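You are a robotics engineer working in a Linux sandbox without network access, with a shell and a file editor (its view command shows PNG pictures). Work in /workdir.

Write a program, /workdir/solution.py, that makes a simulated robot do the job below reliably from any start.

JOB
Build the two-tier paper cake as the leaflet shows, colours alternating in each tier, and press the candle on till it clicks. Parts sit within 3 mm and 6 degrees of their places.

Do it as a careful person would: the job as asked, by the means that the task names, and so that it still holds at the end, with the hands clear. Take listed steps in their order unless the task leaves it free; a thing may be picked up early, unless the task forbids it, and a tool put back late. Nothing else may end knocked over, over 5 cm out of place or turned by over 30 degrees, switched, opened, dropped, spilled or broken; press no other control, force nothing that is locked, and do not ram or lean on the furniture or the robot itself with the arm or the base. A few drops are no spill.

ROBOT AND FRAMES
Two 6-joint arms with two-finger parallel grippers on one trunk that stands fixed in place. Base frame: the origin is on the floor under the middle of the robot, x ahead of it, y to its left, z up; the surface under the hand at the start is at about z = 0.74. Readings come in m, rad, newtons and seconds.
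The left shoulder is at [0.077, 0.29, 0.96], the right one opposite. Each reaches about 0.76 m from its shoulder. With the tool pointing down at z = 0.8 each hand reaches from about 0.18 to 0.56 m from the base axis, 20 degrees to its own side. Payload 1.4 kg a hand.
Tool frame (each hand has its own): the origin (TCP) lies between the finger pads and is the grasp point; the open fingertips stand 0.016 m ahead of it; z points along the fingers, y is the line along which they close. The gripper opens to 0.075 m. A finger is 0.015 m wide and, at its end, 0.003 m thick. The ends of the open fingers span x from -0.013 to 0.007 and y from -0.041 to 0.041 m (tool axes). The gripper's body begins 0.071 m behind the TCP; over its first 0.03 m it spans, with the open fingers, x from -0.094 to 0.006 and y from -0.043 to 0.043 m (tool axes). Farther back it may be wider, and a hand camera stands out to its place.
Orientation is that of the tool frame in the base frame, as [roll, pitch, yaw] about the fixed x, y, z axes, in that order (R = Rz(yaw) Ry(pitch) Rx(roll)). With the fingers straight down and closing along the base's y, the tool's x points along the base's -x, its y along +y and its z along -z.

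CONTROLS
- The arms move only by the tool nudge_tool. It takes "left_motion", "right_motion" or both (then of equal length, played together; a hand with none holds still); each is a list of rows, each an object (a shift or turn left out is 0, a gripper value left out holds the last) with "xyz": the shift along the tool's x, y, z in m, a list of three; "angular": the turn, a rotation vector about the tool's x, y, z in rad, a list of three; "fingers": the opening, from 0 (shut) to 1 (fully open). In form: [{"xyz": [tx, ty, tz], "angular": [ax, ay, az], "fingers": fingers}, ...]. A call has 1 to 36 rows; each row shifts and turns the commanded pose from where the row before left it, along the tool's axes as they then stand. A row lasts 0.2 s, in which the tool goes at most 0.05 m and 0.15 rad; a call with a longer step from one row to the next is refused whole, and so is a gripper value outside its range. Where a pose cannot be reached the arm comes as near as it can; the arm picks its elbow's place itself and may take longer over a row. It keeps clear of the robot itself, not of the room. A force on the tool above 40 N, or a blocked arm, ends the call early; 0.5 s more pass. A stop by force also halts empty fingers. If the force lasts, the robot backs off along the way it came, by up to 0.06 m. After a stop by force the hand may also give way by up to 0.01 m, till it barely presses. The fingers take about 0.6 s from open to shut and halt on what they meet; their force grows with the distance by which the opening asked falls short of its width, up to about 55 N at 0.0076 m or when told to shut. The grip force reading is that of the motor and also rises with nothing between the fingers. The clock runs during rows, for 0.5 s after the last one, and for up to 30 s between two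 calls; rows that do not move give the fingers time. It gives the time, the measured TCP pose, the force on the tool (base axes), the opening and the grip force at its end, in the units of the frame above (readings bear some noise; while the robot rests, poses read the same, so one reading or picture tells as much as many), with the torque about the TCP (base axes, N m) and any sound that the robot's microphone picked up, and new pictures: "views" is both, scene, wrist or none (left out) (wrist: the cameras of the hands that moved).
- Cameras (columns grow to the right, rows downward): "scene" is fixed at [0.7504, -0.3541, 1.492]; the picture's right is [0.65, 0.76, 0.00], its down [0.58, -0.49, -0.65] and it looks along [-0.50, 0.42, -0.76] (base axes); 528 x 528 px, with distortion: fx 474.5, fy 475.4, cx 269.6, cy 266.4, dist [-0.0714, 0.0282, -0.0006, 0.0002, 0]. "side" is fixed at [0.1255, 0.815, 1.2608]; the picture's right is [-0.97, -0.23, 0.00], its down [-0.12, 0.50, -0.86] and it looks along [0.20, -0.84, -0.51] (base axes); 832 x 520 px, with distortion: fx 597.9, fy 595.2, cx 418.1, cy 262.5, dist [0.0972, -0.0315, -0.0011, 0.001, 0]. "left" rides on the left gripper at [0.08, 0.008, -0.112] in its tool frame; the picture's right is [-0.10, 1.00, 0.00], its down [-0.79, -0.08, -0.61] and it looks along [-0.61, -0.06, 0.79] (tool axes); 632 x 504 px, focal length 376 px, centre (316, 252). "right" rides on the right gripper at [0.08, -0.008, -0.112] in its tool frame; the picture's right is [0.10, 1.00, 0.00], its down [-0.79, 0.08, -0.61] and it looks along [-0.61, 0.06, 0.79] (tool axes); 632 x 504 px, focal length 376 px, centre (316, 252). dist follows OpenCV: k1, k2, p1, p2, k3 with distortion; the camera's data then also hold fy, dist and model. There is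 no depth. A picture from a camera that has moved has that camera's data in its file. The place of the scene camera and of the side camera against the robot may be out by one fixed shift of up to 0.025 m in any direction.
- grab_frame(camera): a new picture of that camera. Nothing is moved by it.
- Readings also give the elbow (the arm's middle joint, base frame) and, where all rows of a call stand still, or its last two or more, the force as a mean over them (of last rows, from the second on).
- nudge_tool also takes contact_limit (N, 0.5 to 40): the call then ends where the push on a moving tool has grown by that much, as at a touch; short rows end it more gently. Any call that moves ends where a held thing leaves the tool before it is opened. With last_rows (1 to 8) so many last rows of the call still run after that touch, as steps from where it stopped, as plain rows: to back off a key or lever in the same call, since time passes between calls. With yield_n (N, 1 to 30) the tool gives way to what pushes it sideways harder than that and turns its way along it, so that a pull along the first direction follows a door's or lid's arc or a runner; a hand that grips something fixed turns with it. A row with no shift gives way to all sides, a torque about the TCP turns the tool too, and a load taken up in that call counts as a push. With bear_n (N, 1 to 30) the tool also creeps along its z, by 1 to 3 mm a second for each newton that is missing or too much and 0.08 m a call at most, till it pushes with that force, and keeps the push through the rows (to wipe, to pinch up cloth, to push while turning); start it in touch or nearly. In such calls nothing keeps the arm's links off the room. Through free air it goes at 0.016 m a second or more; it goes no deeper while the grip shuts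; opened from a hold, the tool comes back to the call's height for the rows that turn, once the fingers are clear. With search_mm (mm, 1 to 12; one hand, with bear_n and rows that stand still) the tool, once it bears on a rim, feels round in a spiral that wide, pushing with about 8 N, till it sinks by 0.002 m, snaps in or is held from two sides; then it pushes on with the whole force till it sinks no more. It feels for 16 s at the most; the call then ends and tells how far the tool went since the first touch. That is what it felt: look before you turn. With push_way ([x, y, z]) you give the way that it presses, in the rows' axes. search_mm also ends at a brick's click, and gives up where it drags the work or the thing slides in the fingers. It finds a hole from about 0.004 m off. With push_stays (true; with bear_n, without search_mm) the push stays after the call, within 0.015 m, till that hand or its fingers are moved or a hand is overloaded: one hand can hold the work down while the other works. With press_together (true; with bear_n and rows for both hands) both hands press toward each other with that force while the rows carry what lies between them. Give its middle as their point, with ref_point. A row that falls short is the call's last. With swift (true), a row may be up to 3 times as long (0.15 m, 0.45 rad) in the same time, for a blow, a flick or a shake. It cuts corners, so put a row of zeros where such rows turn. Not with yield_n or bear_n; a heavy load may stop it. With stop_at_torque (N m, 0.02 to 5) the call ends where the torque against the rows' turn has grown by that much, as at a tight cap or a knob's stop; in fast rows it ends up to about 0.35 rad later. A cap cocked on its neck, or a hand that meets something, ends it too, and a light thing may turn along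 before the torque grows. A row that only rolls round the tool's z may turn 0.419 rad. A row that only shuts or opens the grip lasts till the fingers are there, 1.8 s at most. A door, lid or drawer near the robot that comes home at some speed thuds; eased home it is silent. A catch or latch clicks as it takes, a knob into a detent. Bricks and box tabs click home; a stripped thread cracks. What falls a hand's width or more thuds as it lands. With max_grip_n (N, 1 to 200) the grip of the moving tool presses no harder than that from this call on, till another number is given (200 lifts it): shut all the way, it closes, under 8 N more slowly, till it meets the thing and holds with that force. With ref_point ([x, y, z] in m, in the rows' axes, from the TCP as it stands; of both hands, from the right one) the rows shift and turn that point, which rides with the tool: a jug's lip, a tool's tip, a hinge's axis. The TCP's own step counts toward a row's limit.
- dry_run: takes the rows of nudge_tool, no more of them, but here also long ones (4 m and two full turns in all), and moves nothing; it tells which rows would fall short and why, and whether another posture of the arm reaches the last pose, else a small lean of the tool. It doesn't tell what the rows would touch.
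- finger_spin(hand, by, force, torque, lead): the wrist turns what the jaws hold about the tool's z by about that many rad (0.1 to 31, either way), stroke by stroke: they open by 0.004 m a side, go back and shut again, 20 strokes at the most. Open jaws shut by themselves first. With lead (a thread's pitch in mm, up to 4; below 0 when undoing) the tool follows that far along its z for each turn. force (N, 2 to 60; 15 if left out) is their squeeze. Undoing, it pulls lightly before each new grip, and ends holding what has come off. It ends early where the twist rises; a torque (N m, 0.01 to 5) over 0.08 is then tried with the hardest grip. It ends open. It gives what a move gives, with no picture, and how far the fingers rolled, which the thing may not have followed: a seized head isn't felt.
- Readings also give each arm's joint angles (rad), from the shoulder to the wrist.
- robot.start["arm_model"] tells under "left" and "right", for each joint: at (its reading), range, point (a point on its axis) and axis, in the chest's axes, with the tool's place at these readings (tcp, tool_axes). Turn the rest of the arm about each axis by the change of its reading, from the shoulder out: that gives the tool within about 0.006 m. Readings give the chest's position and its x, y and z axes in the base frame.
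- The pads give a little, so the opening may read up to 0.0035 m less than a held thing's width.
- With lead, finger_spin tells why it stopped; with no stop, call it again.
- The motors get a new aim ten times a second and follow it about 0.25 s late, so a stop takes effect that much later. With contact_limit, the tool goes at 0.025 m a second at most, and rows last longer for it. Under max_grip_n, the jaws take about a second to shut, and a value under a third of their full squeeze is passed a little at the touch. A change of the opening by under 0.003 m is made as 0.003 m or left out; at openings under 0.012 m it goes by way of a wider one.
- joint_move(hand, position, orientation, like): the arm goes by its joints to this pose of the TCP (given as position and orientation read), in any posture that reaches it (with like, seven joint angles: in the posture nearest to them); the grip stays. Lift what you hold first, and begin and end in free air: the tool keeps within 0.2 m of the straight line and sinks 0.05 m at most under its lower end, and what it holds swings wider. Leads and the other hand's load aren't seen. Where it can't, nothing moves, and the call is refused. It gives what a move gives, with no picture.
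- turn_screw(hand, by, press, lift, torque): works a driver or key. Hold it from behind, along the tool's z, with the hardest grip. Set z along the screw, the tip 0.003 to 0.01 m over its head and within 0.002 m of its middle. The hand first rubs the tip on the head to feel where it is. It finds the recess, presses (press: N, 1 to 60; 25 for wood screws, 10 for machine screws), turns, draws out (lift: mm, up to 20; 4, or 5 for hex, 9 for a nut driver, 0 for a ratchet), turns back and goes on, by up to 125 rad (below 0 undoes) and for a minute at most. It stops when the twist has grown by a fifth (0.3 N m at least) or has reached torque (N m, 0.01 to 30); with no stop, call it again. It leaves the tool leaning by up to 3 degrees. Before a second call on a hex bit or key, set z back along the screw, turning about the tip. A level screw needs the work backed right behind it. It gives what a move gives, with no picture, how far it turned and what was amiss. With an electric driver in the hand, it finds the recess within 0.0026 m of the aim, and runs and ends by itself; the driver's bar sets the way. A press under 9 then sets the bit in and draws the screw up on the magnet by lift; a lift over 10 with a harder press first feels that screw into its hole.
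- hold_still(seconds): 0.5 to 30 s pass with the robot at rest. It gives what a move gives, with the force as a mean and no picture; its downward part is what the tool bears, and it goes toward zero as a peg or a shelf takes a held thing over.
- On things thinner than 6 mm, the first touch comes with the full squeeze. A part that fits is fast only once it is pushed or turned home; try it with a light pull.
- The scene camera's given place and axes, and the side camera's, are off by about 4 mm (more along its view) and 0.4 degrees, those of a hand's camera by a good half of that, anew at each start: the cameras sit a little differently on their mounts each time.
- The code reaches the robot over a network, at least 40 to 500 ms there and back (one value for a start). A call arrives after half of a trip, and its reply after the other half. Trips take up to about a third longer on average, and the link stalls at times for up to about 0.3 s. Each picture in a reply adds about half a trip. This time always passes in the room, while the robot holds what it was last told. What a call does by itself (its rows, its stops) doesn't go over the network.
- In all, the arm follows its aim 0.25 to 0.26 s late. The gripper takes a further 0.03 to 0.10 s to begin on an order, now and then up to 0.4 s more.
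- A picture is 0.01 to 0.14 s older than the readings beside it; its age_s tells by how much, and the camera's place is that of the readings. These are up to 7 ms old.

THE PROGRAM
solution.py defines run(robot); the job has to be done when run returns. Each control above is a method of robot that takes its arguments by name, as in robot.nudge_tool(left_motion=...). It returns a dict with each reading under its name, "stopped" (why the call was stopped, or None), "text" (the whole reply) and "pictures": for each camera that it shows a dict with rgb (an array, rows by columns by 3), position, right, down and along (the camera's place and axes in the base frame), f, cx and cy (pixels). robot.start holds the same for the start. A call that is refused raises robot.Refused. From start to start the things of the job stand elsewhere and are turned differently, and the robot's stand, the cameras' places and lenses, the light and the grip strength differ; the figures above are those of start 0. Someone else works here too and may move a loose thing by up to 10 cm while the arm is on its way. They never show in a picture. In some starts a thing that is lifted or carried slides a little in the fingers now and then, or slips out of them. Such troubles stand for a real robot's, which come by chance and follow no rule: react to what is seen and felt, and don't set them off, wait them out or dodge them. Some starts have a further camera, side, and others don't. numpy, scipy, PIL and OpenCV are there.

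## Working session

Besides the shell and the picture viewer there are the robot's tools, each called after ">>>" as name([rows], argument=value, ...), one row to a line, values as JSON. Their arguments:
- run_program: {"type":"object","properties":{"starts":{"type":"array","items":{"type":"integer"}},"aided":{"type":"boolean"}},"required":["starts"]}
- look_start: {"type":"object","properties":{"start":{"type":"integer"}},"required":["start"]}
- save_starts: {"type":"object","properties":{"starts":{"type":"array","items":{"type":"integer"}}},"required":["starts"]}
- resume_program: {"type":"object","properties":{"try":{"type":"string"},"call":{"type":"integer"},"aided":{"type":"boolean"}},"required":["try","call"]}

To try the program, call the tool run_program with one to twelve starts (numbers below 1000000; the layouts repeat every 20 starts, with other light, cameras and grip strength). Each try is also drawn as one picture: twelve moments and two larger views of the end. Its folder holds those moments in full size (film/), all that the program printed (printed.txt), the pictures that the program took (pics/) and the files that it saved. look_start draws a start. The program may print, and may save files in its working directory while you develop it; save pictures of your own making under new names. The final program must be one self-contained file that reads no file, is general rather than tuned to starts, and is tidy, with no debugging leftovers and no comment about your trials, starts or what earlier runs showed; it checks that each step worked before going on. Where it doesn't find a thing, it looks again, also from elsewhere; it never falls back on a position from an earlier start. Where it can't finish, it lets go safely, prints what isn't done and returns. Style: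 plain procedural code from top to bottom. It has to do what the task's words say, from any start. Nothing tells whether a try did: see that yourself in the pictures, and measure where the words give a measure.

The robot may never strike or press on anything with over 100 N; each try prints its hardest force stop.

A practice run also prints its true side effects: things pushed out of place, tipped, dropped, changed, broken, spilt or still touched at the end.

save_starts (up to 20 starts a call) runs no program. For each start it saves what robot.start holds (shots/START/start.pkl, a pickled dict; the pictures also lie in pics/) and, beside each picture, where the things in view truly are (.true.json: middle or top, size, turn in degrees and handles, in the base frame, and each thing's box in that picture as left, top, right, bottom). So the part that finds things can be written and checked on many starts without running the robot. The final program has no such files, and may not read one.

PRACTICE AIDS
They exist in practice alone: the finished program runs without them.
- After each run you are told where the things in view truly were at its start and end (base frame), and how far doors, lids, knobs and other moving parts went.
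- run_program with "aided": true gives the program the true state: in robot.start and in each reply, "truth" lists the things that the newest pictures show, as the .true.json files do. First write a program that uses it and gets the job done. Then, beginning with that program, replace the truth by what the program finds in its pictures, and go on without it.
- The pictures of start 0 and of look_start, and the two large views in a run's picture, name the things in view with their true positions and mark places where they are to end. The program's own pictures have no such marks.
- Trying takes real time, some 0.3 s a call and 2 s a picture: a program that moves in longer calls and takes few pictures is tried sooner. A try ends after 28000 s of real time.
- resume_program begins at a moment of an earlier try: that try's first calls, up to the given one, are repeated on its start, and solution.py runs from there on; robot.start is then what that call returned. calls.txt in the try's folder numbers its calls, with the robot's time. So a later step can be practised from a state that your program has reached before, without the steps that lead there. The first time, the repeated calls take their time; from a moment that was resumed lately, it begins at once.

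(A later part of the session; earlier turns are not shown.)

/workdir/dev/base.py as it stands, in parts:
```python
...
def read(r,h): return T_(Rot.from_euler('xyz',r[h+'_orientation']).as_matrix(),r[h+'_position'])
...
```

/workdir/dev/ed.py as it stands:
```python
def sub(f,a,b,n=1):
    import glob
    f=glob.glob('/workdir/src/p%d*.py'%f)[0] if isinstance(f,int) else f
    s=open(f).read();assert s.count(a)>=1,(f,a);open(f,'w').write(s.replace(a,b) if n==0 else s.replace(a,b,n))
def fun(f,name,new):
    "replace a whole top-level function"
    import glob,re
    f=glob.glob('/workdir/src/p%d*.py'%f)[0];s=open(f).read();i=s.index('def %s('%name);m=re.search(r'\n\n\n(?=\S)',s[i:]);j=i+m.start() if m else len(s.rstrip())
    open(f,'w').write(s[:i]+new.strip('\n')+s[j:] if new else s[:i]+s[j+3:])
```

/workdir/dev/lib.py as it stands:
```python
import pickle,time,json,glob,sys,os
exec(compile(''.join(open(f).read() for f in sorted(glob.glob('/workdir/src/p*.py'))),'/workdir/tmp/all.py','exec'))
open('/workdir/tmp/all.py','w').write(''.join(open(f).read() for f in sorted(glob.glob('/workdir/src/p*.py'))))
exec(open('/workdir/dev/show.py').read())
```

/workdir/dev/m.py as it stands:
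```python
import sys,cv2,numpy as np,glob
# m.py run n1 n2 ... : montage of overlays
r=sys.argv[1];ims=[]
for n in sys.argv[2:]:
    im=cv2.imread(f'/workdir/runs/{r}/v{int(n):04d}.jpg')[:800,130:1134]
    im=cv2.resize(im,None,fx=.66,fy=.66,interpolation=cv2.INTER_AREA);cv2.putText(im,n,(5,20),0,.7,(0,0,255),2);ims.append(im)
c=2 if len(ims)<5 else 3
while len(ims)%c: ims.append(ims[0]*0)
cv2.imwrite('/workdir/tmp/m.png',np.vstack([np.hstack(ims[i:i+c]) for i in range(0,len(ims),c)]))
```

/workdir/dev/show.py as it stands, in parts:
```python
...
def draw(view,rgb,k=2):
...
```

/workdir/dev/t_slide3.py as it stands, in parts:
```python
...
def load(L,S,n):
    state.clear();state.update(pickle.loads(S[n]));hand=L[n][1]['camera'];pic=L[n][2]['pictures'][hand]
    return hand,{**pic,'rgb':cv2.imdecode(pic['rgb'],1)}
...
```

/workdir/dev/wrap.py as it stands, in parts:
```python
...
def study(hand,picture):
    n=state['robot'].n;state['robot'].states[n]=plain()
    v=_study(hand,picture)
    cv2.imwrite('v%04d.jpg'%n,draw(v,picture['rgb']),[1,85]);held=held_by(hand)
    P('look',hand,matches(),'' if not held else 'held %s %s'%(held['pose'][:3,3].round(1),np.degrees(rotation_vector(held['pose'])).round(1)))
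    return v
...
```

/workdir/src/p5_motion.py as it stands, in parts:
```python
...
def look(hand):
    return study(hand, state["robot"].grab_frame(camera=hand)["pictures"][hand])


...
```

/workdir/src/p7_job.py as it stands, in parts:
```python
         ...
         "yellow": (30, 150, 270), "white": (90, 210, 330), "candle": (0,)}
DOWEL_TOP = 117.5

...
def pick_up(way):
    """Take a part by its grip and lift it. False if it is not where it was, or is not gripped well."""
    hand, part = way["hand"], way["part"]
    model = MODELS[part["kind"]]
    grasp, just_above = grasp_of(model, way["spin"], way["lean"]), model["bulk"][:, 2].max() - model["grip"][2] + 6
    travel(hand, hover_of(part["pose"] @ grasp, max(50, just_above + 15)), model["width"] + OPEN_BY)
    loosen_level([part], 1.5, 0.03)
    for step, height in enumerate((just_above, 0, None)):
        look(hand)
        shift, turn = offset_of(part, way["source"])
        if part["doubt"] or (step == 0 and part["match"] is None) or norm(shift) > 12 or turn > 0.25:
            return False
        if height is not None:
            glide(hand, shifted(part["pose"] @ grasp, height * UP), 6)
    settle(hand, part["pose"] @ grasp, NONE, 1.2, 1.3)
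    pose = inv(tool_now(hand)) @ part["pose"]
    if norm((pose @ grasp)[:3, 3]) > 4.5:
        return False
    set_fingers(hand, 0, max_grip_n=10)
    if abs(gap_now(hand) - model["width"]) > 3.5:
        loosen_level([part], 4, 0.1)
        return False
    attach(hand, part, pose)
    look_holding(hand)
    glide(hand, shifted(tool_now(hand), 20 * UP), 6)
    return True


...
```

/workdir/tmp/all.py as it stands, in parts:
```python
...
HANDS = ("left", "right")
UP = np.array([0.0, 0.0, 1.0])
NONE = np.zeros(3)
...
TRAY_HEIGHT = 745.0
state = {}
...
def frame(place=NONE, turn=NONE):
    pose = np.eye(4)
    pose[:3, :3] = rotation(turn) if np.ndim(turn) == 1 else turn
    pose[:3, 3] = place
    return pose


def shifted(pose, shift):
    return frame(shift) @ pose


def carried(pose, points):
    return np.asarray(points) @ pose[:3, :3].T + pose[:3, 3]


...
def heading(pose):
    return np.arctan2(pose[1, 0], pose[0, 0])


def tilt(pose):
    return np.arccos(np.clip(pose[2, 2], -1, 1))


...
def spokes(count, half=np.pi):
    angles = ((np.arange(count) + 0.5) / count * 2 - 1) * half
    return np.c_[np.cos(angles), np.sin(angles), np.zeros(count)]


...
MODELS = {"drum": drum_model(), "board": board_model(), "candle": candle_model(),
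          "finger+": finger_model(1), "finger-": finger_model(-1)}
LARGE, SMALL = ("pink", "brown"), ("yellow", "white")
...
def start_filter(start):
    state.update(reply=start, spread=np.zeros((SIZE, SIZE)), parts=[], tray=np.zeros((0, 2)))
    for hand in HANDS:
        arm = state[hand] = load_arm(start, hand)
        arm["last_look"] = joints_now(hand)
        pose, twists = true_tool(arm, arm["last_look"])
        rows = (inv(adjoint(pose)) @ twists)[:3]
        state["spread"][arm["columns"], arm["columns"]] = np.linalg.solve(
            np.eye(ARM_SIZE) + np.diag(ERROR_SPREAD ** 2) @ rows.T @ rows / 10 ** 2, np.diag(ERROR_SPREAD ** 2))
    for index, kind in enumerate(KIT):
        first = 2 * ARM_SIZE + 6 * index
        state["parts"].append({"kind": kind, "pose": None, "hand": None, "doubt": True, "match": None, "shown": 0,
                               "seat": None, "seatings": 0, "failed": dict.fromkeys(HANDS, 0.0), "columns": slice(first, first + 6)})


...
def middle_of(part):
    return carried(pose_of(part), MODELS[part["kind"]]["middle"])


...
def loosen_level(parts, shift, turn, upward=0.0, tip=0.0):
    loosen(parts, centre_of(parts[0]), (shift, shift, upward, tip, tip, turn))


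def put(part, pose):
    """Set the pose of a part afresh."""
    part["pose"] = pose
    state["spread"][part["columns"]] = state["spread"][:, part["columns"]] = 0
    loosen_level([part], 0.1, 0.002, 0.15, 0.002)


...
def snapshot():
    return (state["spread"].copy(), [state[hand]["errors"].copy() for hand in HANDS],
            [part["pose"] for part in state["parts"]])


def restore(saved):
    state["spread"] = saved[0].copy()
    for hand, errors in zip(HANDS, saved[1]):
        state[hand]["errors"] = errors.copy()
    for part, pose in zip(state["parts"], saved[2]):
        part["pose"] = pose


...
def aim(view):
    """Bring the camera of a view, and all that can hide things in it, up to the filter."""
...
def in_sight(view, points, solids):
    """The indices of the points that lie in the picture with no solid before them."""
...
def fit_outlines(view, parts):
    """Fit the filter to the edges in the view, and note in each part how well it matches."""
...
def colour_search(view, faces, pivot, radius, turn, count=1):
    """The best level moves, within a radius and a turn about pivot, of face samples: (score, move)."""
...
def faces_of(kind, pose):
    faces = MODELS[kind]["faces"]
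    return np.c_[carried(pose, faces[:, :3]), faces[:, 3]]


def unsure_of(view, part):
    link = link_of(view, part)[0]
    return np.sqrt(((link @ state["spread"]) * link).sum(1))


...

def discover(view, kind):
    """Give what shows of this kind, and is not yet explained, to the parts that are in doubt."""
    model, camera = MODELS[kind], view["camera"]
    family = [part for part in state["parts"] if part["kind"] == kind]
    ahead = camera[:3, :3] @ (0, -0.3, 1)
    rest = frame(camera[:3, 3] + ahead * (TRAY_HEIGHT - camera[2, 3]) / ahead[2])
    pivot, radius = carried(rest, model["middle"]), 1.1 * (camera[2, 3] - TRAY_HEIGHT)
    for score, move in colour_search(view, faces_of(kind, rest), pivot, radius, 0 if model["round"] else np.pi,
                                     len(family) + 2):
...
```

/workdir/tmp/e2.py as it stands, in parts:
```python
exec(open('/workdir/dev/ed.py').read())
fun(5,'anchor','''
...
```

>>> run_program(starts=[0,4], aided=true)

```text
start 0: the program ran to its end; ended at 1376 s after 831 calls; force stops 0; side effects: none; picture: runs/021_start0/film.png
truly, at the start (base frame, m): gold cake drum middle [0.27, 0.071, 0.804], turned 4.0 degrees; large pink cake wedge middle [0.211, 0.233, 0.772], turned 1.0 degrees; large brown cake wedge middle [0.213, 0.313, 0.772], turned -179.0 degrees; large pink cake wedge middle [0.307, 0.315, 0.772], turned 1.0 degrees; large brown cake wedge middle [0.208, 0.393, 0.772], turned 1.0 degrees; large pink cake wedge middle [0.309, 0.395, 0.772], turned -179.0 degrees; large brown cake wedge middle [0.312, 0.235, 0.772], turned -179.0 degrees; large pink cake wedge middle [0.407, 0.237, 0.772], turned 1.0 degrees; large brown cake wedge middle [0.409, 0.318, 0.772],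 turned -179.0 degrees; small tier board middle [0.389, -0.231, 0.778], turned -89.0 degrees; small yellow cake wedge middle [0.215, -0.107, 0.768], turned 10.0 degrees; small white cake wedge middle [0.217, -0.186, 0.768], turned -6.0 degrees; small yellow cake wedge middle [0.285, -0.105, 0.768], turned -10.0 degrees; small white cake wedge middle [0.219, -0.267, 0.768], turned 7.0 degrees; small yellow cake wedge middle [0.289, -0.266, 0.768], turned 13.0 degrees; small white cake wedge middle [0.287, -0.185, 0.768], turned -3.0 degrees
truly, at the end (base frame, m): gold cake drum middle [0.27, 0.07, 0.804], turned 4.0 degrees; large pink cake wedge middle [0.205, 0.235, 0.772], turned 0.0 degrees; large brown cake wedge middle [0.197, 0.315, 0.777], turned -179.0 degrees; large pink cake wedge middle [0.288, 0.258, 0.763], turned 156.0 degrees; large brown cake wedge middle [0.208, 0.393, 0.772], turned 1.0 degrees; large pink cake wedge middle [0.308, 0.394, 0.772], turned -179.0 degrees; large brown cake wedge middle [0.331, 0.311, 0.763], turned 155.0 degrees; large pink cake wedge middle [0.408, 0.236, 0.772], turned 1.0 degrees; large brown cake wedge middle [0.407, 0.316, 0.772], turned -178.0 degrees; small tier board middle [0.389, -0.231, 0.778], turned -89.0 degrees; small yellow cake wedge middle [0.215, -0.106, 0.768], turned 10.0 degrees; small white cake wedge middle [0.217, -0.186, 0.768], turned -6.0 degrees; small yellow cake wedge middle [0.285, -0.105, 0.768], turned -9.0 degrees; small white cake wedge middle [0.218, -0.268, 0.768], turned 7.0 degrees; small yellow cake wedge middle [0.287, -0.265, 0.768], turned 13.0 degrees; small white cake wedge middle [0.286, -0.186, 0.768], turned -3.0 degrees
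 458  732.2 SLIP pink [375.19 247.99 914.7 ]
 571  920.2 SLIP brown [202.92 319.24 898.51]
calls 831 cpu 154

start 4: the program ran to its end; ended at 1252 s after 747 calls; force stops 0; side effects: none; picture: runs/021_start4/film.png
truly, at the start (base frame, m): gold cake drum middle [0.338, 0.089, 0.804], turned -94.0 degrees; large pink cake wedge middle [0.23, 0.264, 0.772], turned -4.0 degrees; large brown cake wedge middle [0.238, 0.344, 0.772], turned 176.0 degrees; large pink cake wedge middle [0.333, 0.338, 0.772], turned -4.0 degrees; large brown cake wedge middle [0.24, 0.424, 0.772], turned -4.0 degrees; large pink cake wedge middle [0.341, 0.418, 0.772], turned 176.0 degrees; large brown cake wedge middle [0.331, 0.258, 0.772], turned 176.0 degrees; large pink cake wedge middle [0.425, 0.252, 0.772], turned -4.0 degrees; large brown cake wedge middle [0.434, 0.331, 0.772], turned 176.0 degrees; small tier board middle [0.387, -0.228, 0.778], turned -74.0 degrees; small yellow cake wedge middle [0.205, -0.075, 0.768], turned 5.0 degrees; small white cake wedge middle [0.199, -0.154, 0.768], turned -11.0 degrees; small yellow cake wedge middle [0.275, -0.079, 0.768], turned -15.0 degrees; small white cake wedge middle [0.194, -0.235, 0.768], turned 2.0 degrees; small yellow cake wedge middle [0.264, -0.239, 0.768], turned 8.0 degrees; small white cake wedge middle [0.269, -0.159, 0.768], turned -8.0 degrees
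truly, at the end (base frame, m): gold cake drum middle [0.338, 0.089, 0.804], turned -94.0 degrees; large pink cake wedge middle [0.232, 0.263, 0.772], turned -4.0 degrees; large brown cake wedge middle [0.239, 0.342, 0.772], turned 176.0 degrees; large pink cake wedge middle [0.352, 0.342, 0.772], turned -17.0 degrees; large brown cake wedge middle [0.242, 0.424, 0.772], turned -4.0 degrees; large pink cake wedge middle [0.341, 0.417, 0.772], turned 176.0 degrees; large brown cake wedge middle [0.329, 0.259, 0.772], turned 177.0 degrees; large pink cake wedge middle [0.428, 0.251, 0.772], turned -4.0 degrees; large brown cake wedge middle [0.431, 0.328, 0.772], turned 171.0 degrees; small tier board middle [0.387, -0.228, 0.778], turned -74.0 degrees; small yellow cake wedge middle [0.206, -0.077, 0.768], turned 6.0 degrees; small white cake wedge middle [0.2, -0.154, 0.768], turned -11.0 degrees; small yellow cake wedge middle [0.276, -0.078, 0.768], turned -14.0 degrees; small white cake wedge middle [0.193, -0.235, 0.768], turned 2.0 degrees; small yellow cake wedge middle [0.263, -0.239, 0.768], turned 7.0 degrees; small white cake wedge middle [0.272, -0.16, 0.768], turned -6.0 degrees
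 653 1091.4 SLIP pink [388.14 250.32 914.64]
calls 747 cpu 103
```

```bash
cd /workdir; cat > dev/carr.sh <<'E'
grep -E "CARRY|held|SLIP|PICK F|!!" $1/trace.txt | sed -E 's/look.*held/held/' | awk '/CARRY/{printf "\n%s %s %s:",$1,$4,$5;next} /!!/{printf " <%s>",substr($0,27,30);next} /held/{s=$0; sub(/.*held/,"",s); gsub(/[][]/," ",s); split(s,a," "); if(f=="")f=1; printf " %s,%s",a[1],a[3];next} {printf " <%s>",substr($0,12,60)}' | cut -c1-170
E
for s in 0 4; do bash dev/carr.sh runs/021_start$s; done
```

```text
62 0 yellow: 25.2,50.7 25.3,50.7 25.3,50.7 25.3,50.7
86 1 pink: 69.4,57.9 69.3,58. 69.3,58. 69.3,58.
106 2 pink: -67.2,56.7 -67.6,56.5 -67.6,56.5 -67.6,56.5
132 3 yellow: 38.,50.6 37.5,51.3 37.5,51.3 37.5,51.3
157 4 brown: -69.,58.5 -69.3,58.5 -69.3,58.5 -69.3,58.5
178 5 brown: -65.,58.4 -65.1,58.7 -65.1,58.7 -65.1,58.7
200 6 yellow: 24.9,55.3 24.7,55.6 24.7,55.6 24.7,55.6
222 7 brown: 50.9,67.2 50.9,67.1 50.9,67. 50.9,67.
244 8 pink: 67.5,57.8 67.4,57.7 67.4,57.8 67.4,57.8
266 9 white: 32.9,49.2 32.1,49.5 32.1,49.5 33.3,50.6
291 10 pink: -48.7,57.1 -48.3,57. -44.1,65.1 -44.1,65.1
313 11 pink: 58.5,68.2 58.5,68. 58.5,68. 58.5,68.
335 12 white: 18.3,54.3 18.1,54.2 17.6,55.7 17.6,55.7
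357 13 brown: -65.5,57.9 -65.8,58.1 -62.8,62.8 -62.8,62.8
379 14 brown: -80.5,35.2 -80.5,35.3 -80.5,35.3 -80.5,35.3
403 15 white: 28.8,55.4 28.7,55.5 28.7,55.5 28.7,55.5
427 16 pink: 68.,58.2 68.,58.3 68.,58.3 65.4,62.8
447 17 pink: 49.4,58.9 <stopped in row 16 (left hand):> < SLIP pink [375.19 247.99 914.7 ]>
464 18 yellow: -25.1,50.3 -24.6,50.6 -24.6,50.6 -24.6,50.6
489 19 pink: 57.2,68.2 57.3,68.1 53.8,72.9 54.,72.6
511 20 brown: -68.8,57.7 -69.,57.7 -69.,57.7 -69.,57.7
533 21 yellow: 36.5,49.5 35.9,50.2 35.9,50.2 35.6,51.
558 22 brown: -83.3,24.2 <stopped in row 6 (left hand): > < SLIP brown [202.92 319.24 898.51]>
577 23 brown: 51.4,67.7 51.5,67.6 51.5,67.6 51.5,67.6
599 24 yellow: 29.,55.9 28.7,56.2 28.7,56.2 28.7,56.2
734 26 pink: -65.7,57.2 -65.8,57. -65.8,57. -65.8,57.
758 27 white: 33.,48.8 32.6,49.3 32.6,49.3 32.6,49.3
787 28 brown: -68.,59.3 -67.9,59.3 -67.9,59.3 -67.9,59.3
808 29 brown: -65.1,57.5 -65.9,57.5 -65.9,57.5 -65.9,57.5

61 0 yellow: 18.7,50.5 18.5,50.9 18.5,50.9 18.5,50.9
86 1 pink: 67.6,57.7 67.7,57.7 67.7,57.7 67.7,57.7
106 2 pink: 58.7,68.7 58.9,68.4 58.9,68.4 58.8,68.4
128 3 yellow: 25.2,55.6 25.2,56. 25.9,58.3 25.9,58.3
152 4 brown: -68.6,57.7 -68.9,57.6 -68.9,57.6 -68.9,57.6
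174 5 brown: -66.1,57.7 -66.3,58. -66.3,58. -66.4,58.
195 6 yellow: 28.1,55.9 28.,56.2 28.,56.2 28.,56.2
219 7 brown: 60.6,57.5 60.5,57.6 60.5,57.6 60.5,57.6
241 8 pink: 69.3,58. 69.5,58.1 69.5,58.1 69.5,58.1
261 9 white: -34.5,48.8 -34.7,48.9 -34.7,48.9 -34.7,48.9
285 10 pink: 57.9,69. 57.7,68.6 57.7,68.6 57.7,68.6
311 11 pink: -58.3,57.2 -58.5,57. -58.5,57. -58.5,57.
331 12 white: 18.8,55.7 18.8,55.6 18.8,55.6 18.8,55.6
359 13 brown: -68.1,57.3 -68.3,57.3 -68.3,57.3 -68.3,57.3
379 14 brown: -72.2,48.8 -72.4,48.9 -72.4,48.9 -72.3,48.9
403 15 white: 17.8,59.5 17.9,59.7 17.9,59.7 17.9,59.7
428 16 pink: 70.2,58.4 70.4,58.4 70.4,58.4 70.4,58.4
448 17 pink: 67.6,57.4 67.7,57.4 67.7,57.4 67.7,57.4
467 18 yellow: 26.6,51.4 26.2,51.7 26.2,51.7 26.2,51.7
491 19 pink: -59.4,58.2 -59.7,58.1 -59.7,58.1 -59.7,58.1
512 20 brown: -68.1,57.7 -68.6,57.6 -68.6,57.6 -68.6,57.6
535 21 yellow: 24.2,56.4 23.9,56.7 23.9,56.7 23.9,56.7
562 22 brown: -72.1,47.7 -72.,48. -72.,48. -72.,48.
591 23 brown: 60.5,58.6 60.,58.5 60.,58.5 60.,58.5
617 24 yellow: 28.4,55.6 28.1,56. 28.1,56. 28.1,56.
641 25 pink: 68.1,58.4 <stopped in row 12 (left hand):> < SLIP pink [388.14 250.32 914.64]>
659 26 pink: 58.2,68.3 58.3,68.1 55.2,72. 52.3,76.
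681 27 white: -34.4,48.8 -34.6,49.1 -34.6,49.1 -34.6,49.1
705 28 brown: -66.3,58.6 -66.3,58.8 -66.3,58.8 -66.3,58.8
728 29 brown: -67.8,58.1 -68.1,58.1 -68.1,58.1 -68.1,58.1
```

```bash
cd /workdir; python3 - <<'E'
import pickle
for r,ns in(('021_start0',(range(291,313),range(427,447),range(455,464),range(568,577),range(815,832))),):
    L=pickle.load(open(f'runs/{r}/log.pkl','rb'))
    for rg in ns:
        for n in rg:
            if n<len(L) and L[n][2].get('truth'):
                o=[(t['name'][6:11],[round(x*1e3) for x in t['centre']],t['yaw'],t['tilt']) for t in L[n][2]['truth'] if t['tilt']>0]
                if o: print(n,o)
        print()
E
python3 dev/m.py 021_start0 463 576 $(grep " look " runs/021_start0/trace.txt | awk '$1>640{print $1}' | sed -n '3p;9p')
sed -i 's/set_fingers(hand, 0, max_grip_n=10)/set_fingers(hand, 0, max_grip_n=GRIP)/' src/p7_job.py; sed -i 's/^DOWEL_TOP = 117.5/DOWEL_TOP = 117.5\nGRIP = 10/' src/p7_job.py; (echo; echo "GRIP=200"; cat dev/x5.py) > tmp/x5b.py; bash dev/mk.sh tmp/x5b.py
```

```text
303 [('pink ', [350, 300, 877], -178.0, 4)]
304 [('pink ', [350, 300, 877], -178.0, 4)]
305 [('pink ', [350, 300, 877], -178.0, 4)]
306 [('pink ', [309, 397, 834], -178.0, 1)]
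307 [('pink ', [309, 397, 834], -178.0, 1)]

437 [('pink ', [406, 237, 790], 1.0, 1)]
438 [('pink ', [461, 131, 879], 2.0, 3)]
439 [('pink ', [461, 131, 878], 2.0, 3)]
440 [('pink ', [406, 234, 829], 1.0, 4)]
441 [('pink ', [406, 234, 829], 1.0, 4)]
442 [('pink ', [407, 236, 781], 1.0, 1)]
443 [('pink ', [407, 236, 781], 1.0, 1)]
444 [('pink ', [408, 236, 772], 1.0, 1)]


570 [('brown', [197, 315, 777], -179.0, 9)]
571 [('brown', [197, 315, 777], -179.0, 9)]
572 [('brown', [197, 315, 777], -179.0, 9)]
573 [('brown', [197, 315, 777], -179.0, 9)]
574 [('brown', [197, 315, 777], -179.0, 9)]
575 [('brown', [197, 315, 777], -179.0, 9)]
576 [('brown', [197, 315, 777], -179.0, 9)]

815 [('brown', [197, 315, 777], -179.0, 9)]
816 [('brown', [197, 315, 777], -179.0, 9)]
817 [('brown', [197, 315, 777], -179.0, 9)]
818 [('brown', [197, 315, 777], -179.0, 9)]
819 [('brown', [197, 315, 777], -179.0, 9), ('pink ', [377, 234, 822], 8.0, 19)]
820 [('brown', [197, 315, 777], -179.0, 9), ('pink ', [377, 234, 822], 8.0, 19)]
821 [('brown', [197, 315, 777], -179.0, 9), ('pink ', [283, 224, 768], -177.0, 163)]
822 [('brown', [197, 315, 777], -179.0, 9), ('pink ', [283, 224, 768], -177.0, 163)]
823 [('brown', [197, 315, 777], -179.0, 9), ('pink ', [283, 224, 768], -177.0, 163)]
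824 [('brown', [197, 315, 777], -179.0, 9), ('pink ', [283, 224, 768], -177.0, 163)]
825 [('brown', [197, 315, 777], -179.0, 9), ('pink ', [283, 224, 768], -177.0, 163)]
826 [('brown', [197, 315, 777], -179.0, 9), ('pink ', [281, 222, 767], -175.0, 163), ('brown', [316, 230, 811], -177.0, 16)]
827 [('brown', [197, 315, 777], -179.0, 9), ('pink ', [281, 222, 767], -175.0, 163), ('brown', [316, 230, 811], -177.0, 16)]
828 [('brown', [197, 315, 777], -179.0, 9), ('pink ', [280, 222, 767], -175.0, 163), ('brown', [318, 229, 810], -177.0, 17)]
829 [('brown', [197, 315, 777], -179.0, 9), ('pink ', [280, 221, 767], -175.0, 163), ('brown', [320, 228, 810], -177.0, 17)]
830 [('brown', [197, 315, 777], -179.0, 9), ('pink ', [288, 258, 763], 156.0, 90), ('brown', [331, 311, 763], 155.0, 90)]
831 [('brown', [197, 315, 777], -179.0, 9), ('pink ', [288, 258, 763], 156.0, 90), ('brown', [331, 311, 763], 155.0, 90)]
[ WARN:0@0.009] global loadsave.cpp:275 findDecoder imread_('/workdir/runs/021_start0/v0463.jpg'): can't open/read file: check file path/integrity
Traceback (most recent call last):
  File "/workdir/dev/m.py", line 5, in <module>
    im=cv2.imread(f'/workdir/runs/{r}/v{int(n):04d}.jpg')[:800,130:1134]
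       ~~~~~~~~~~~~~~~~~~~~~~~~~~~~~~~~~~~~~~~~~~~~~~~~~~^^^^^^^^^^^^^^^
TypeError: 'NoneType' object is not subscriptable
```

View /workdir/tmp/m.png

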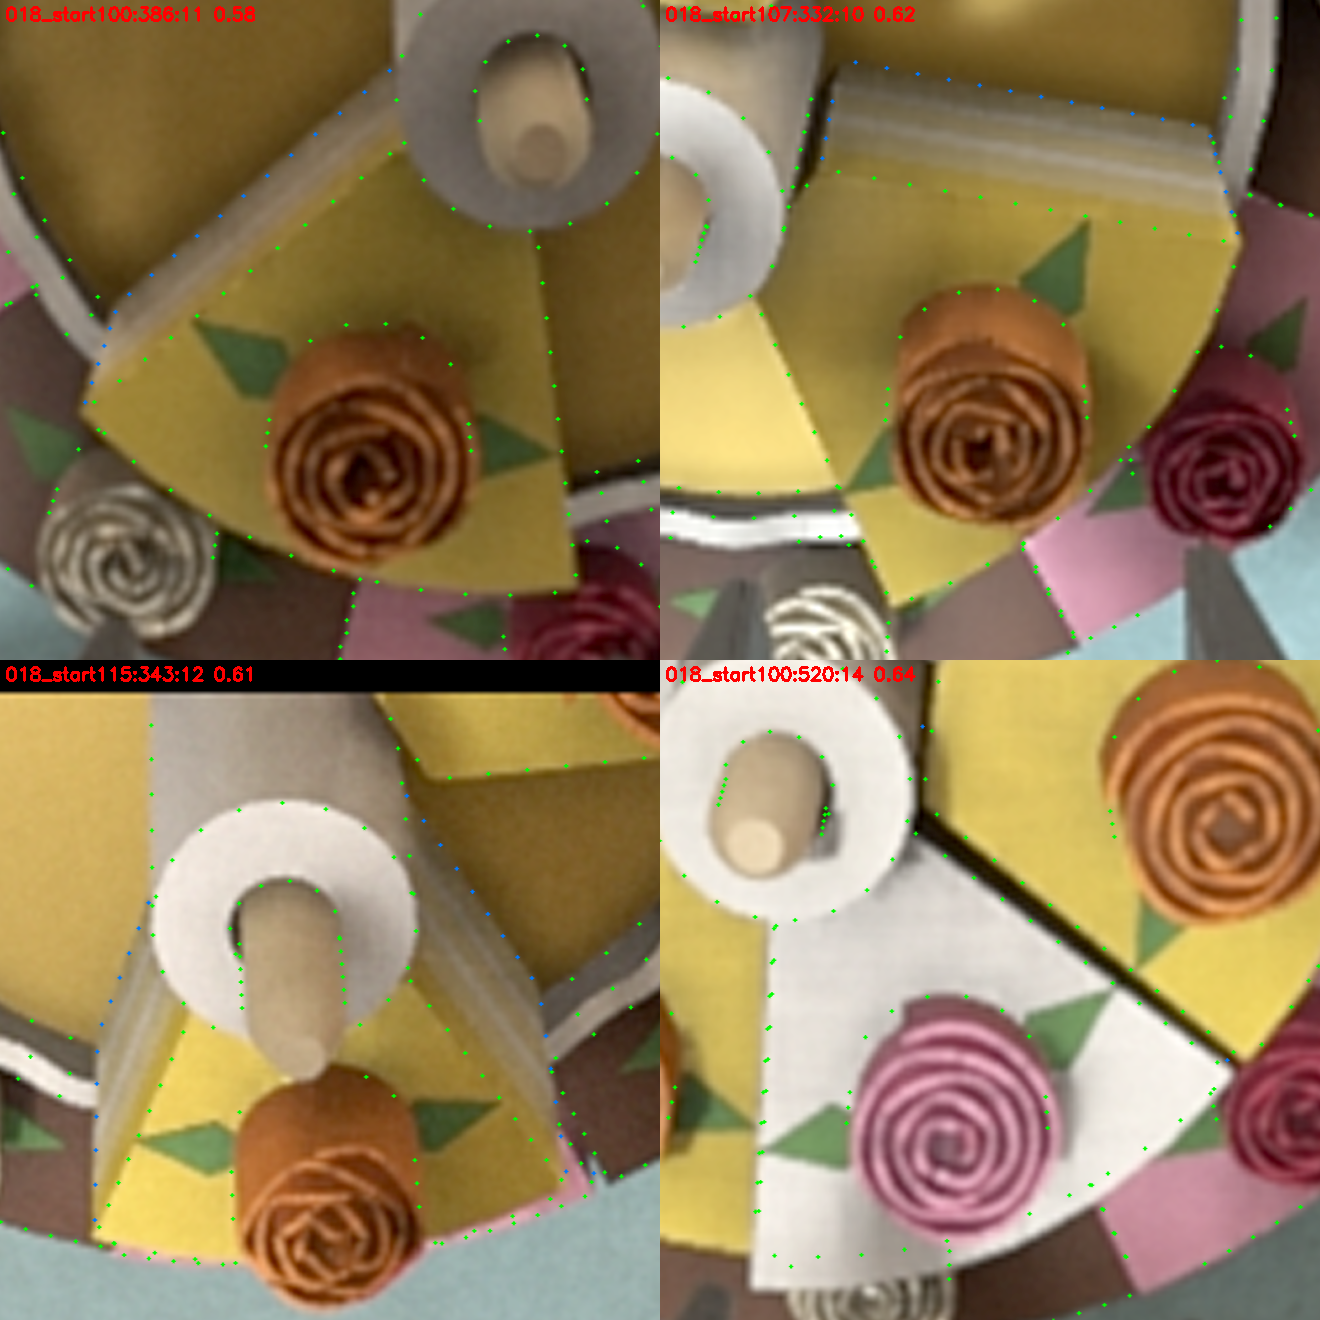

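>>> run_program(starts=[0,4], aided=true)

```text
start 0: the program ran to its end; ended at 1233 s after 772 calls; force stops 0; side effects: cake up4 broken; picture: runs/022_start0/film.png
truly, at the start (base frame, m): gold cake drum middle [0.27, 0.071, 0.804], turned 4.0 degrees; large pink cake wedge middle [0.211, 0.233, 0.772], turned 1.0 degrees; large brown cake wedge middle [0.213, 0.313, 0.772], turned -179.0 degrees; large pink cake wedge middle [0.307, 0.315, 0.772], turned 1.0 degrees; large brown cake wedge middle [0.208, 0.393, 0.772], turned 1.0 degrees; large pink cake wedge middle [0.309, 0.395, 0.772], turned -179.0 degrees; large brown cake wedge middle [0.312, 0.235, 0.772], turned -179.0 degrees; large pink cake wedge middle [0.407, 0.237, 0.772], turned 1.0 degrees; large brown cake wedge middle [0.409, 0.318, 0.772], turned -179.0 degrees; small tier board middle [0.389, -0.231, 0.778], turned -89.0 degrees; small yellow cake wedge middle [0.215, -0.107, 0.768], turned 10.0 degrees; small white cake wedge middle [0.217, -0.186, 0.768], turned -6.0 degrees; small yellow cake wedge middle [0.285, -0.105, 0.768], turned -10.0 degrees; small white cake wedge middle [0.219, -0.267, 0.768], turned 7.0 degrees; small yellow cake wedge middle [0.289, -0.266, 0.768], turned 13.0 degrees; small white cake wedge middle [0.287, -0.185, 0.768], turned -3.0 degrees
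truly, at the end (base frame, m): gold cake drum middle [0.27, 0.071, 0.804], turned 4.0 degrees; large pink cake wedge middle [0.21, 0.234, 0.772], turned 1.0 degrees; large brown cake wedge middle [0.212, 0.313, 0.772], turned -179.0 degrees; large pink cake wedge middle [0.321, 0.342, 0.772], turned 5.0 degrees; large brown cake wedge middle [0.205, 0.392, 0.772], turned 1.0 degrees; large pink cake wedge middle [0.283, 0.398, 0.772], turned -178.0 degrees; large brown cake wedge middle [0.309, 0.236, 0.772], turned -179.0 degrees; large pink cake wedge middle [0.409, 0.237, 0.772], turned 2.0 degrees; large brown cake wedge middle [0.407, 0.316, 0.772], turned -179.0 degrees; small tier board middle [0.389, -0.231, 0.778], turned -89.0 degrees; small yellow cake wedge middle [0.214, -0.107, 0.768], turned 10.0 degrees; small white cake wedge middle [0.214, -0.186, 0.768], turned -6.0 degrees; small yellow cake wedge middle [0.284, -0.105, 0.768], turned -10.0 degrees; small white cake wedge middle [0.216, -0.268, 0.768], turned 5.0 degrees; small yellow cake wedge middle [0.289, -0.266, 0.768], turned 12.0 degrees; small white cake wedge middle [0.284, -0.188, 0.768], turned -3.0 degrees
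 107  177.6 SLIP pink [290.96 398.   893.23]
calls 772 cpu 152

start 4: the program ran to its end; ended at 1215 s after 740 calls; force stops 0; side effects: none; picture: runs/022_start4/film.png
truly, at the start (base frame, m): gold cake drum middle [0.338, 0.089, 0.804], turned -94.0 degrees; large pink cake wedge middle [0.23, 0.264, 0.772], turned -4.0 degrees; large brown cake wedge middle [0.238, 0.344, 0.772], turned 176.0 degrees; large pink cake wedge middle [0.333, 0.338, 0.772], turned -4.0 degrees; large brown cake wedge middle [0.24, 0.424, 0.772], turned -4.0 degrees; large pink cake wedge middle [0.341, 0.418, 0.772], turned 176.0 degrees; large brown cake wedge middle [0.331, 0.258, 0.772], turned 176.0 degrees; large pink cake wedge middle [0.425, 0.252, 0.772], turned -4.0 degrees; large brown cake wedge middle [0.434, 0.331, 0.772], turned 176.0 degrees; small tier board middle [0.387, -0.228, 0.778], turned -74.0 degrees; small yellow cake wedge middle [0.205, -0.075, 0.768], turned 5.0 degrees; small white cake wedge middle [0.199, -0.154, 0.768], turned -11.0 degrees; small yellow cake wedge middle [0.275, -0.079, 0.768], turned -15.0 degrees; small white cake wedge middle [0.194, -0.235, 0.768], turned 2.0 degrees; small yellow cake wedge middle [0.264, -0.239, 0.768], turned 8.0 degrees; small white cake wedge middle [0.269, -0.159, 0.768], turned -8.0 degrees
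truly, at the end (base frame, m): gold cake drum middle [0.338, 0.089, 0.804], turned -94.0 degrees; large pink cake wedge middle [0.229, 0.263, 0.772], turned -4.0 degrees; large brown cake wedge middle [0.237, 0.344, 0.772], turned 177.0 degrees; large pink cake wedge middle [0.334, 0.338, 0.772], turned -3.0 degrees; large brown cake wedge middle [0.27, 0.438, 0.772], turned -10.0 degrees; large pink cake wedge middle [0.342, 0.417, 0.772], turned 176.0 degrees; large brown cake wedge middle [0.329, 0.256, 0.772], turned 176.0 degrees; large pink cake wedge middle [0.425, 0.252, 0.772], turned -3.0 degrees; large brown cake wedge middle [0.435, 0.329, 0.772], turned 177.0 degrees; small tier board middle [0.387, -0.228, 0.778], turned -74.0 degrees; small yellow cake wedge middle [0.206, -0.075, 0.768], turned 8.0 degrees; small white cake wedge middle [0.199, -0.155, 0.768], turned -10.0 degrees; small yellow cake wedge middle [0.274, -0.078, 0.768], turned -16.0 degrees; small white cake wedge middle [0.193, -0.234, 0.768], turned 2.0 degrees; small yellow cake wedge middle [0.263, -0.24, 0.768], turned 5.0 degrees; small white cake wedge middle [0.272, -0.159, 0.768], turned -6.0 degrees
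 598  980.3 SLIP brown [252.76 401.69 911.67]
calls 740 cpu 95
```

```bash
cd /workdir; for s in 0 4; do bash dev/carr.sh runs/022_start$s | awk '{split($4,a,",");split($NF,b,","); if ($0~/</ || (a[1]-b[1])^2+(a[2]-b[2])^2>2) print}'; grep PICK runs/022_start$s/trace.txt | head -4; done
```

```text
88 1 pink: < PICK False gap 34.0 0.1>
94 2 pink: -66.3,58.3 <stopped in row 6 (left hand): > < SLIP pink [290.96 398.   893.23]>
114 3 yellow: <None ['heard: crack']> 36.,49.1 35.9,49.1 35.9,49.1 35.9,49.1
584 21 yellow: < PICK False gap 33.6 0.1>
  74  129.6 PICK True gap 18.3 55.2
  91  157.3 PICK False gap 34.0 0.1
 104  174.8 PICK True gap 18.1 55.3
 127  208.1 PICK True gap 14.5 54.9
578 23 brown: 58.6,58.4 <stopped in row 7 (left hand): > < SLIP brown [252.76 401.69 911.67]>
  71  135.2 PICK True gap 17.1 59.9
  95  175.2 PICK True gap 18.2 59.7
 114  206.0 PICK True gap 18.4 60.3
 134  241.6 PICK True gap 17.3 60.1
```

```bash
cd /workdir; grep " look " runs/021_start0/trace.txt | awk '$1>455 && $1<475 || $1>570 && $1<577 || $1>820{printf $1" "}'; python3 - <<'E'
import pickle,cv2,numpy as np
L=pickle.load(open('runs/021_start0/log.pkl','rb'));ims=[]
ns=[n for n in range(455,len(L)) if L[n][0]=='grab_frame']
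sel=[ns[1],[n for n in ns if n>=574][0],[n for n in ns if n>=620][3],ns[-1]]
for n in sel:
    p=list(L[n][2]['pictures'].values())[0];im=cv2.imdecode(p['rgb'],1)[:,:,::-1].copy();cv2.putText(im,str(n),(5,20),0,.7,(0,0,255),2);ims.append(im)
cv2.imwrite('tmp/m.png',np.vstack([np.hstack(ims[:2]),np.hstack(ims[2:])]))
E
```

```text
461 464 467 469 471 574 822 825 827 831 
```

View /workdir/tmp/m.png

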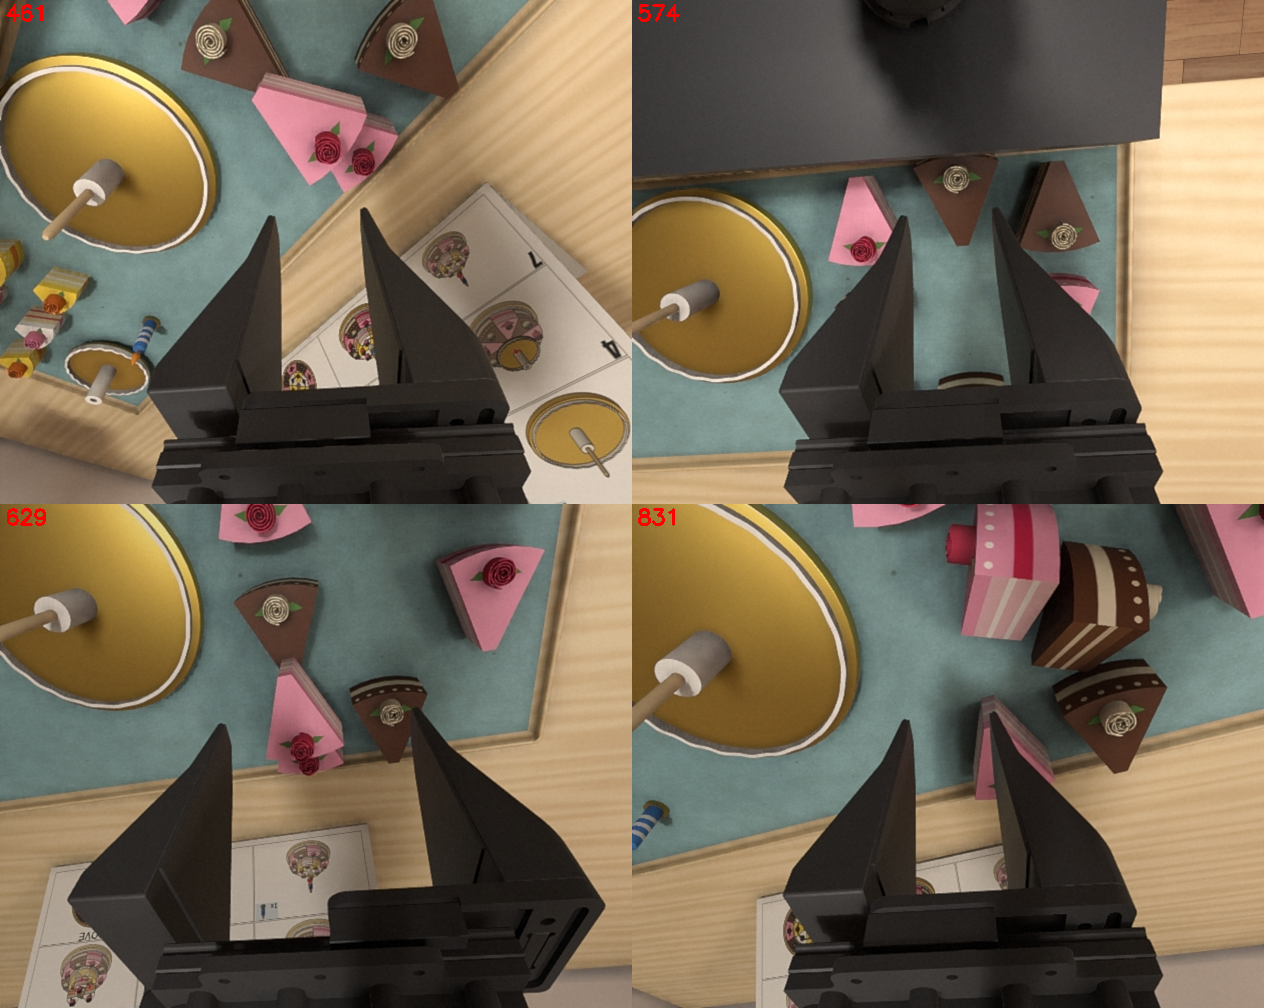

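```bash
cd /workdir; cat > tmp/e3.py <<'E'
exec(open('/workdir/dev/ed.py').read())
sub(7,'max_grip_n=GRIP','max_grip_n=10'); sub(7,'\nGRIP = 10','')
sub(4,'''state["parts"].append({"kind": kind, "pose": None, "hand": None, "doubt": True, "match": None, "shown": 0,
                               "seat": None, "seatings": 0, "failed": dict.fromkeys(HANDS, 0.0), "columns": slice(first, first + 6)})''',
'''state["parts"].append({"kind": kind, "pose": None, "hand": None, "doubt": True, "fell": False, "match": None,
                               "shown": 0, "seat": None, "seatings": 0, "failed": dict.fromkeys(HANDS, 0.0),
                               "columns": slice(first, first + 6)})''')
fun(4,'discover','''
def guesses(view, kind, pose, fallen):
    """Poses that look alike from the camera, each with how it may rise and tip, and a handicap."""
    model, found = MODELS[kind], []
    pivot, grip = frame(model["middle"] + (4, 0, 0)), frame(model["middle"] * (1, 1, 2))
    for turn in (0, -2.1, 2.1) if kind in SMALL else (0,):
        level = pose @ pivot @ frame(NONE, turn * UP) @ inv(pivot)
        ray = (view["camera"] - level @ grip)[:3, 3]
        found.append((level, (6, 0.08) if kind == "board" else (), 0))
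        found += [(shifted(level, rise * ray / ray[2]) @ grip @ frame(NONE, tip) @ inv(grip), (8, 0.1), 0.06)
                  for rise in fallen * [8, 30, 55, 80] for tip in np.vstack([NONE, 0.25 * spokes(4)])]
    faces, solids = model["faces"][model["faces"][:, 3] > 0, :3], view["near"] + view["far"]
    return [guess for guess in found if len(in_sight(view, carried(guess[0], faces), solids)) > 0.7 * len(faces)]


def discover(view, kind):
    """Give what shows of this kind, and is not yet explained, to the parts that are in doubt."""
    model, camera = MODELS[kind], view["camera"]
    family = [part for part in state["parts"] if part["kind"] == kind]
    ahead = camera[:3, :3] @ (0, -0.3, 1)
    rest = frame(camera[:3, 3] + ahead * (TRAY_HEIGHT - camera[2, 3]) / ahead[2])
    pivot, radius = carried(rest, model["middle"]), 1.1 * (camera[2, 3] - TRAY_HEIGHT)
    for score, move in colour_search(view, faces_of(kind, rest), pivot, radius, 0 if model["round"] else np.pi,
                                     len(family) + 2):
        place, fallen = carried(move, pivot), any(part["fell"] for part in family)
        doubted = [part for part in family if part["doubt"] and part["seat"] is None and not part["hand"]]
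        explained = any(beside_ray(view, place, middle_of(part))
                        < (20 if part["match"] else 30 + 3 * unsure_of(view, part)[:2].max())
                        for part in family if not part["doubt"])
        if score < (0.25 if fallen else 0.4) or explained or not doubted:
            continue
        part = min(doubted, key=lambda other: 150 if other["pose"] is None else norm(middle_of(other) - place))
        saved = snapshot()
        best = (0.64, saved, None, 0)
        for pose, freedom, handicap in guesses(view, kind, move @ rest, fallen):
            restore(saved)
            put(part, pose)
            loosen_level([part], 3, 0.1, *freedom)
            aim(view)
            fit_outlines(view, [part])
            if part["shown"] >= 30 and part["match"] - handicap > best[0]:
                best = (part["match"] - handicap, snapshot(), part["match"], handicap)
        restore(best[1])
        part.update(match=best[2], doubt=best[2] is None, fell=part["fell"] or best[3] > 0)
        aim(view)
''')
sub(4,'''def guesses(''','''def beside_ray(view, point, other):
    """How far another point lies from the ray through a point."""
    eye = view["camera"][:3, 3]
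    return norm(np.cross(point - eye, other - eye)) / norm(point - eye)


def guesses(''')
E
python3 tmp/e3.py; cat > dev/t_fell.py <<'E'
# t_fell.py run part n... : rediscover a fallen part in single looks
exec(open('/workdir/dev/lib.py').read())
r,i=sys.argv[1],int(sys.argv[2]);L=pickle.load(open(f'/workdir/runs/{r}/log.pkl','rb'));S=pickle.load(open(f'/workdir/runs/{r}/states.pkl','rb'))
a,b=map(int,sys.argv[3:5]);ims=[]
for n in [k for k in S if isinstance(k,int) and a<=k<=b]:
    state.clear();state.update(pickle.loads(S[n]));hand=L[n][1]['camera'];pic=L[n][2]['pictures'][hand];pic={**pic,'rgb':cv2.imdecode(pic['rgb'],1)}
    for p in state['parts']: p.setdefault('fell',False)
    p=state['parts'][i];p['fell']=p['doubt']=True;t=time.time();v=study(hand,pic)
    o=[(j,q) for j,q in enumerate(state['parts']) if q['kind']==p['kind'] and q['match'] is not None]
    print(n,'%.1fs'%(time.time()-t),' | '.join('%d%s%s %.2f %s h%.0f t%.0f'%(j,'?'*q['doubt'],'F'*q['fell'],q['match'],middle_of(q).round(),np.degrees(heading(q['pose'])),np.degrees(tilt(q['pose']))) for j,q in o),'T',[([round(x*1e3) for x in t['centre']],t['yaw'],t['tilt']) for t in L[n][2].get('truth',[]) if t['tilt']>2 and p['kind'] in t['name']])
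    cv2.imwrite('/workdir/tmp/f%d.jpg'%n,draw(v,pic['rgb']))
E
grep -E "^ *(461|464|467|574) " runs/021_start0/trace.txt | cut -c1-150;  OMP_NUM_THREADS=1 python3 dev/t_fell.py 021_start0 $(python3 -c "
import pickle;S=pickle.load(open('runs/021_start0/states.pkl','rb'));s=pickle.loads(S[461]);print([i for i,p in enumerate(s['parts']) if p['doubt']][0])") 461 464
```

```text
 461  736.6 look left 0:0.81 1:0.52 5:0.81 6:0.58 9:0.82 10:0.73 11:0.71 13:0.79 16:0.72 
 464  742.5 look left 0:0.83 3:0.84 4:0.82 5:0.79 6:0.69 7:0.80 8:0.73 
 464  742.5 CARRY 18 yellow
 467  751.5 look left 0:0.83 9:0.81 10:0.74 11:0.73 12:0.84 13:0.62 14:0.80 
 574  924.6 look left 0:0.81 4:0.81 7:0.74 8:0.66 
461 1.9s 1 0.52 [409. 238. 765.] h0 t0 | 2F 0.82 [367. 239. 804.] h2 t1 T []
464 2.0s 3 0.84 [313. 399. 765.] h180 t0 | 4 0.82 [210. 240. 765.] h-0 t0 T []
```

```bash
cd /workdir; export OMP_NUM_THREADS=1; python3 dev/t_fell.py 021_start0 2 615 640 | cut -c1-220; python3 dev/t_fell.py 021_start0 2 818 823 | cut -c1-250;  python3 - <<'E'
import pickle,numpy as np
S=pickle.load(open('runs/021_start0/states.pkl','rb'));s=pickle.loads(S[574]);print([(i,p['kind']) for i,p in enumerate(s['parts']) if p['doubt']])
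E
python3 dev/t_fell.py 021_start0 5 571 640 | grep -v "s  T" | cut -c1-250
```

```text
616 0.9s 2?F 0.31 [354. 249. 765.] h-1 t0 T []
618 0.5s  T []
622 0.6s  T []
625 2.0s 1F 0.81 [365. 239. 809.] h3 t2 | 3 0.83 [313. 399. 765.] h180 t0 T []
627 1.3s 1 0.59 [409. 238. 765.] h0 t0 | 2F 0.77 [366. 240. 806.] h4 t5 T []
629 2.0s 1F 0.80 [366. 239. 806.] h2 t1 | 3 0.84 [313. 399. 765.] h180 t0 | 4 0.84 [210. 240. 765.] h-0 t0 T []
631 3.0s 2?F 0.17 [354. 249. 765.] h-1 t0 T []
636 1.2s 2?F 0.03 [354. 249. 765.] h-1 t0 T []
638 0.6s  T []
818 1.1s 4 0.84 [210. 240. 765.] h-0 t0 T []
822 2.1s 1 0.82 [409. 238. 765.] h0 t0 T [([283, 224, 768], -177.0, 163)]
[(1, 'pink'), (2, 'pink'), (7, 'brown')]
574 2.7s 7 0.74 [201. 321. 765.] h-180 t0 | 8 0.66 [212. 399. 765.] h-0 t0 T [([197, 315, 777], -179.0, 9)]
577 0.7s 5F 0.80 [411. 317. 764.] h-180 t0 | 6 0.76 [312. 238. 765.] h-180 t0 | 7 0.77 [201. 321. 765.] h-180 t0 | 8 0.72 [212. 399. 765.] h-0 t0 T [([197, 315, 777], -179.0, 9)]
580 0.5s 5F 0.81 [411. 317. 764.] h-180 t0 | 6 0.84 [312. 238. 765.] h-180 t0 | 7 0.66 [201. 321. 765.] h-180 t0 | 8 0.73 [212. 399. 765.] h-0 t0 T [([197, 315, 777], -179.0, 9)]
582 0.4s 5F 0.79 [411. 317. 764.] h-180 t0 | 7 0.73 [198. 320. 769.] h-180 t8 | 8 0.69 [212. 399. 765.] h-0 t0 T [([197, 315, 777], -179.0, 9)]
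584 0.4s 5F 0.79 [411. 317. 764.] h-180 t0 | 7 0.72 [198. 320. 769.] h-180 t9 | 8 0.65 [212. 399. 765.] h-0 t0 T [([197, 315, 777], -179.0, 9)]
586 0.3s 5F 0.79 [411. 317. 764.] h-179 t0 | 7 0.72 [198. 320. 769.] h-180 t9 T [([197, 315, 777], -179.0, 9)]
590 2.5s 6 0.66 [312. 238. 765.] h-180 t0 | 7 0.74 [198. 321. 770.] h-180 t9 T [([197, 315, 777], -179.0, 9)]
593 0.6s 5F 0.81 [411. 317. 764.] h-179 t0 | 6 0.68 [312. 238. 765.] h-180 t0 | 7 0.70 [198. 321. 770.] h180 t9 T [([197, 315, 777], -179.0, 9)]
595 0.3s 5F 0.80 [411. 317. 764.] h-179 t0 | 7 0.75 [198. 321. 770.] h180 t9 T [([197, 315, 777], -179.0, 9)]
599 0.6s 5F 0.81 [411. 317. 764.] h-179 t0 | 6 0.78 [312. 238. 765.] h-180 t0 | 7 0.70 [198. 321. 770.] h180 t9 | 8 0.73 [212. 399. 765.] h0 t0 T [([197, 315, 777], -179.0, 9)]
613 2.4s 6 0.65 [312. 238. 765.] h-180 t0 T [([197, 315, 777], -179.0, 9)]
625 0.9s 5F 0.79 [411. 317. 764.] h-179 t0 | 6 0.59 [312. 238. 765.] h-180 t0 T [([197, 315, 777], -179.0, 9)]
629 0.9s 5F 0.78 [411. 317. 764.] h-180 t0 | 6 0.65 [312. 238. 765.] h-180 t0 T [([197, 315, 777], -179.0, 9)]
631 0.8s 5F 0.81 [411. 317. 764.] h-180 t0 T [([197, 315, 777], -179.0, 9)]
```

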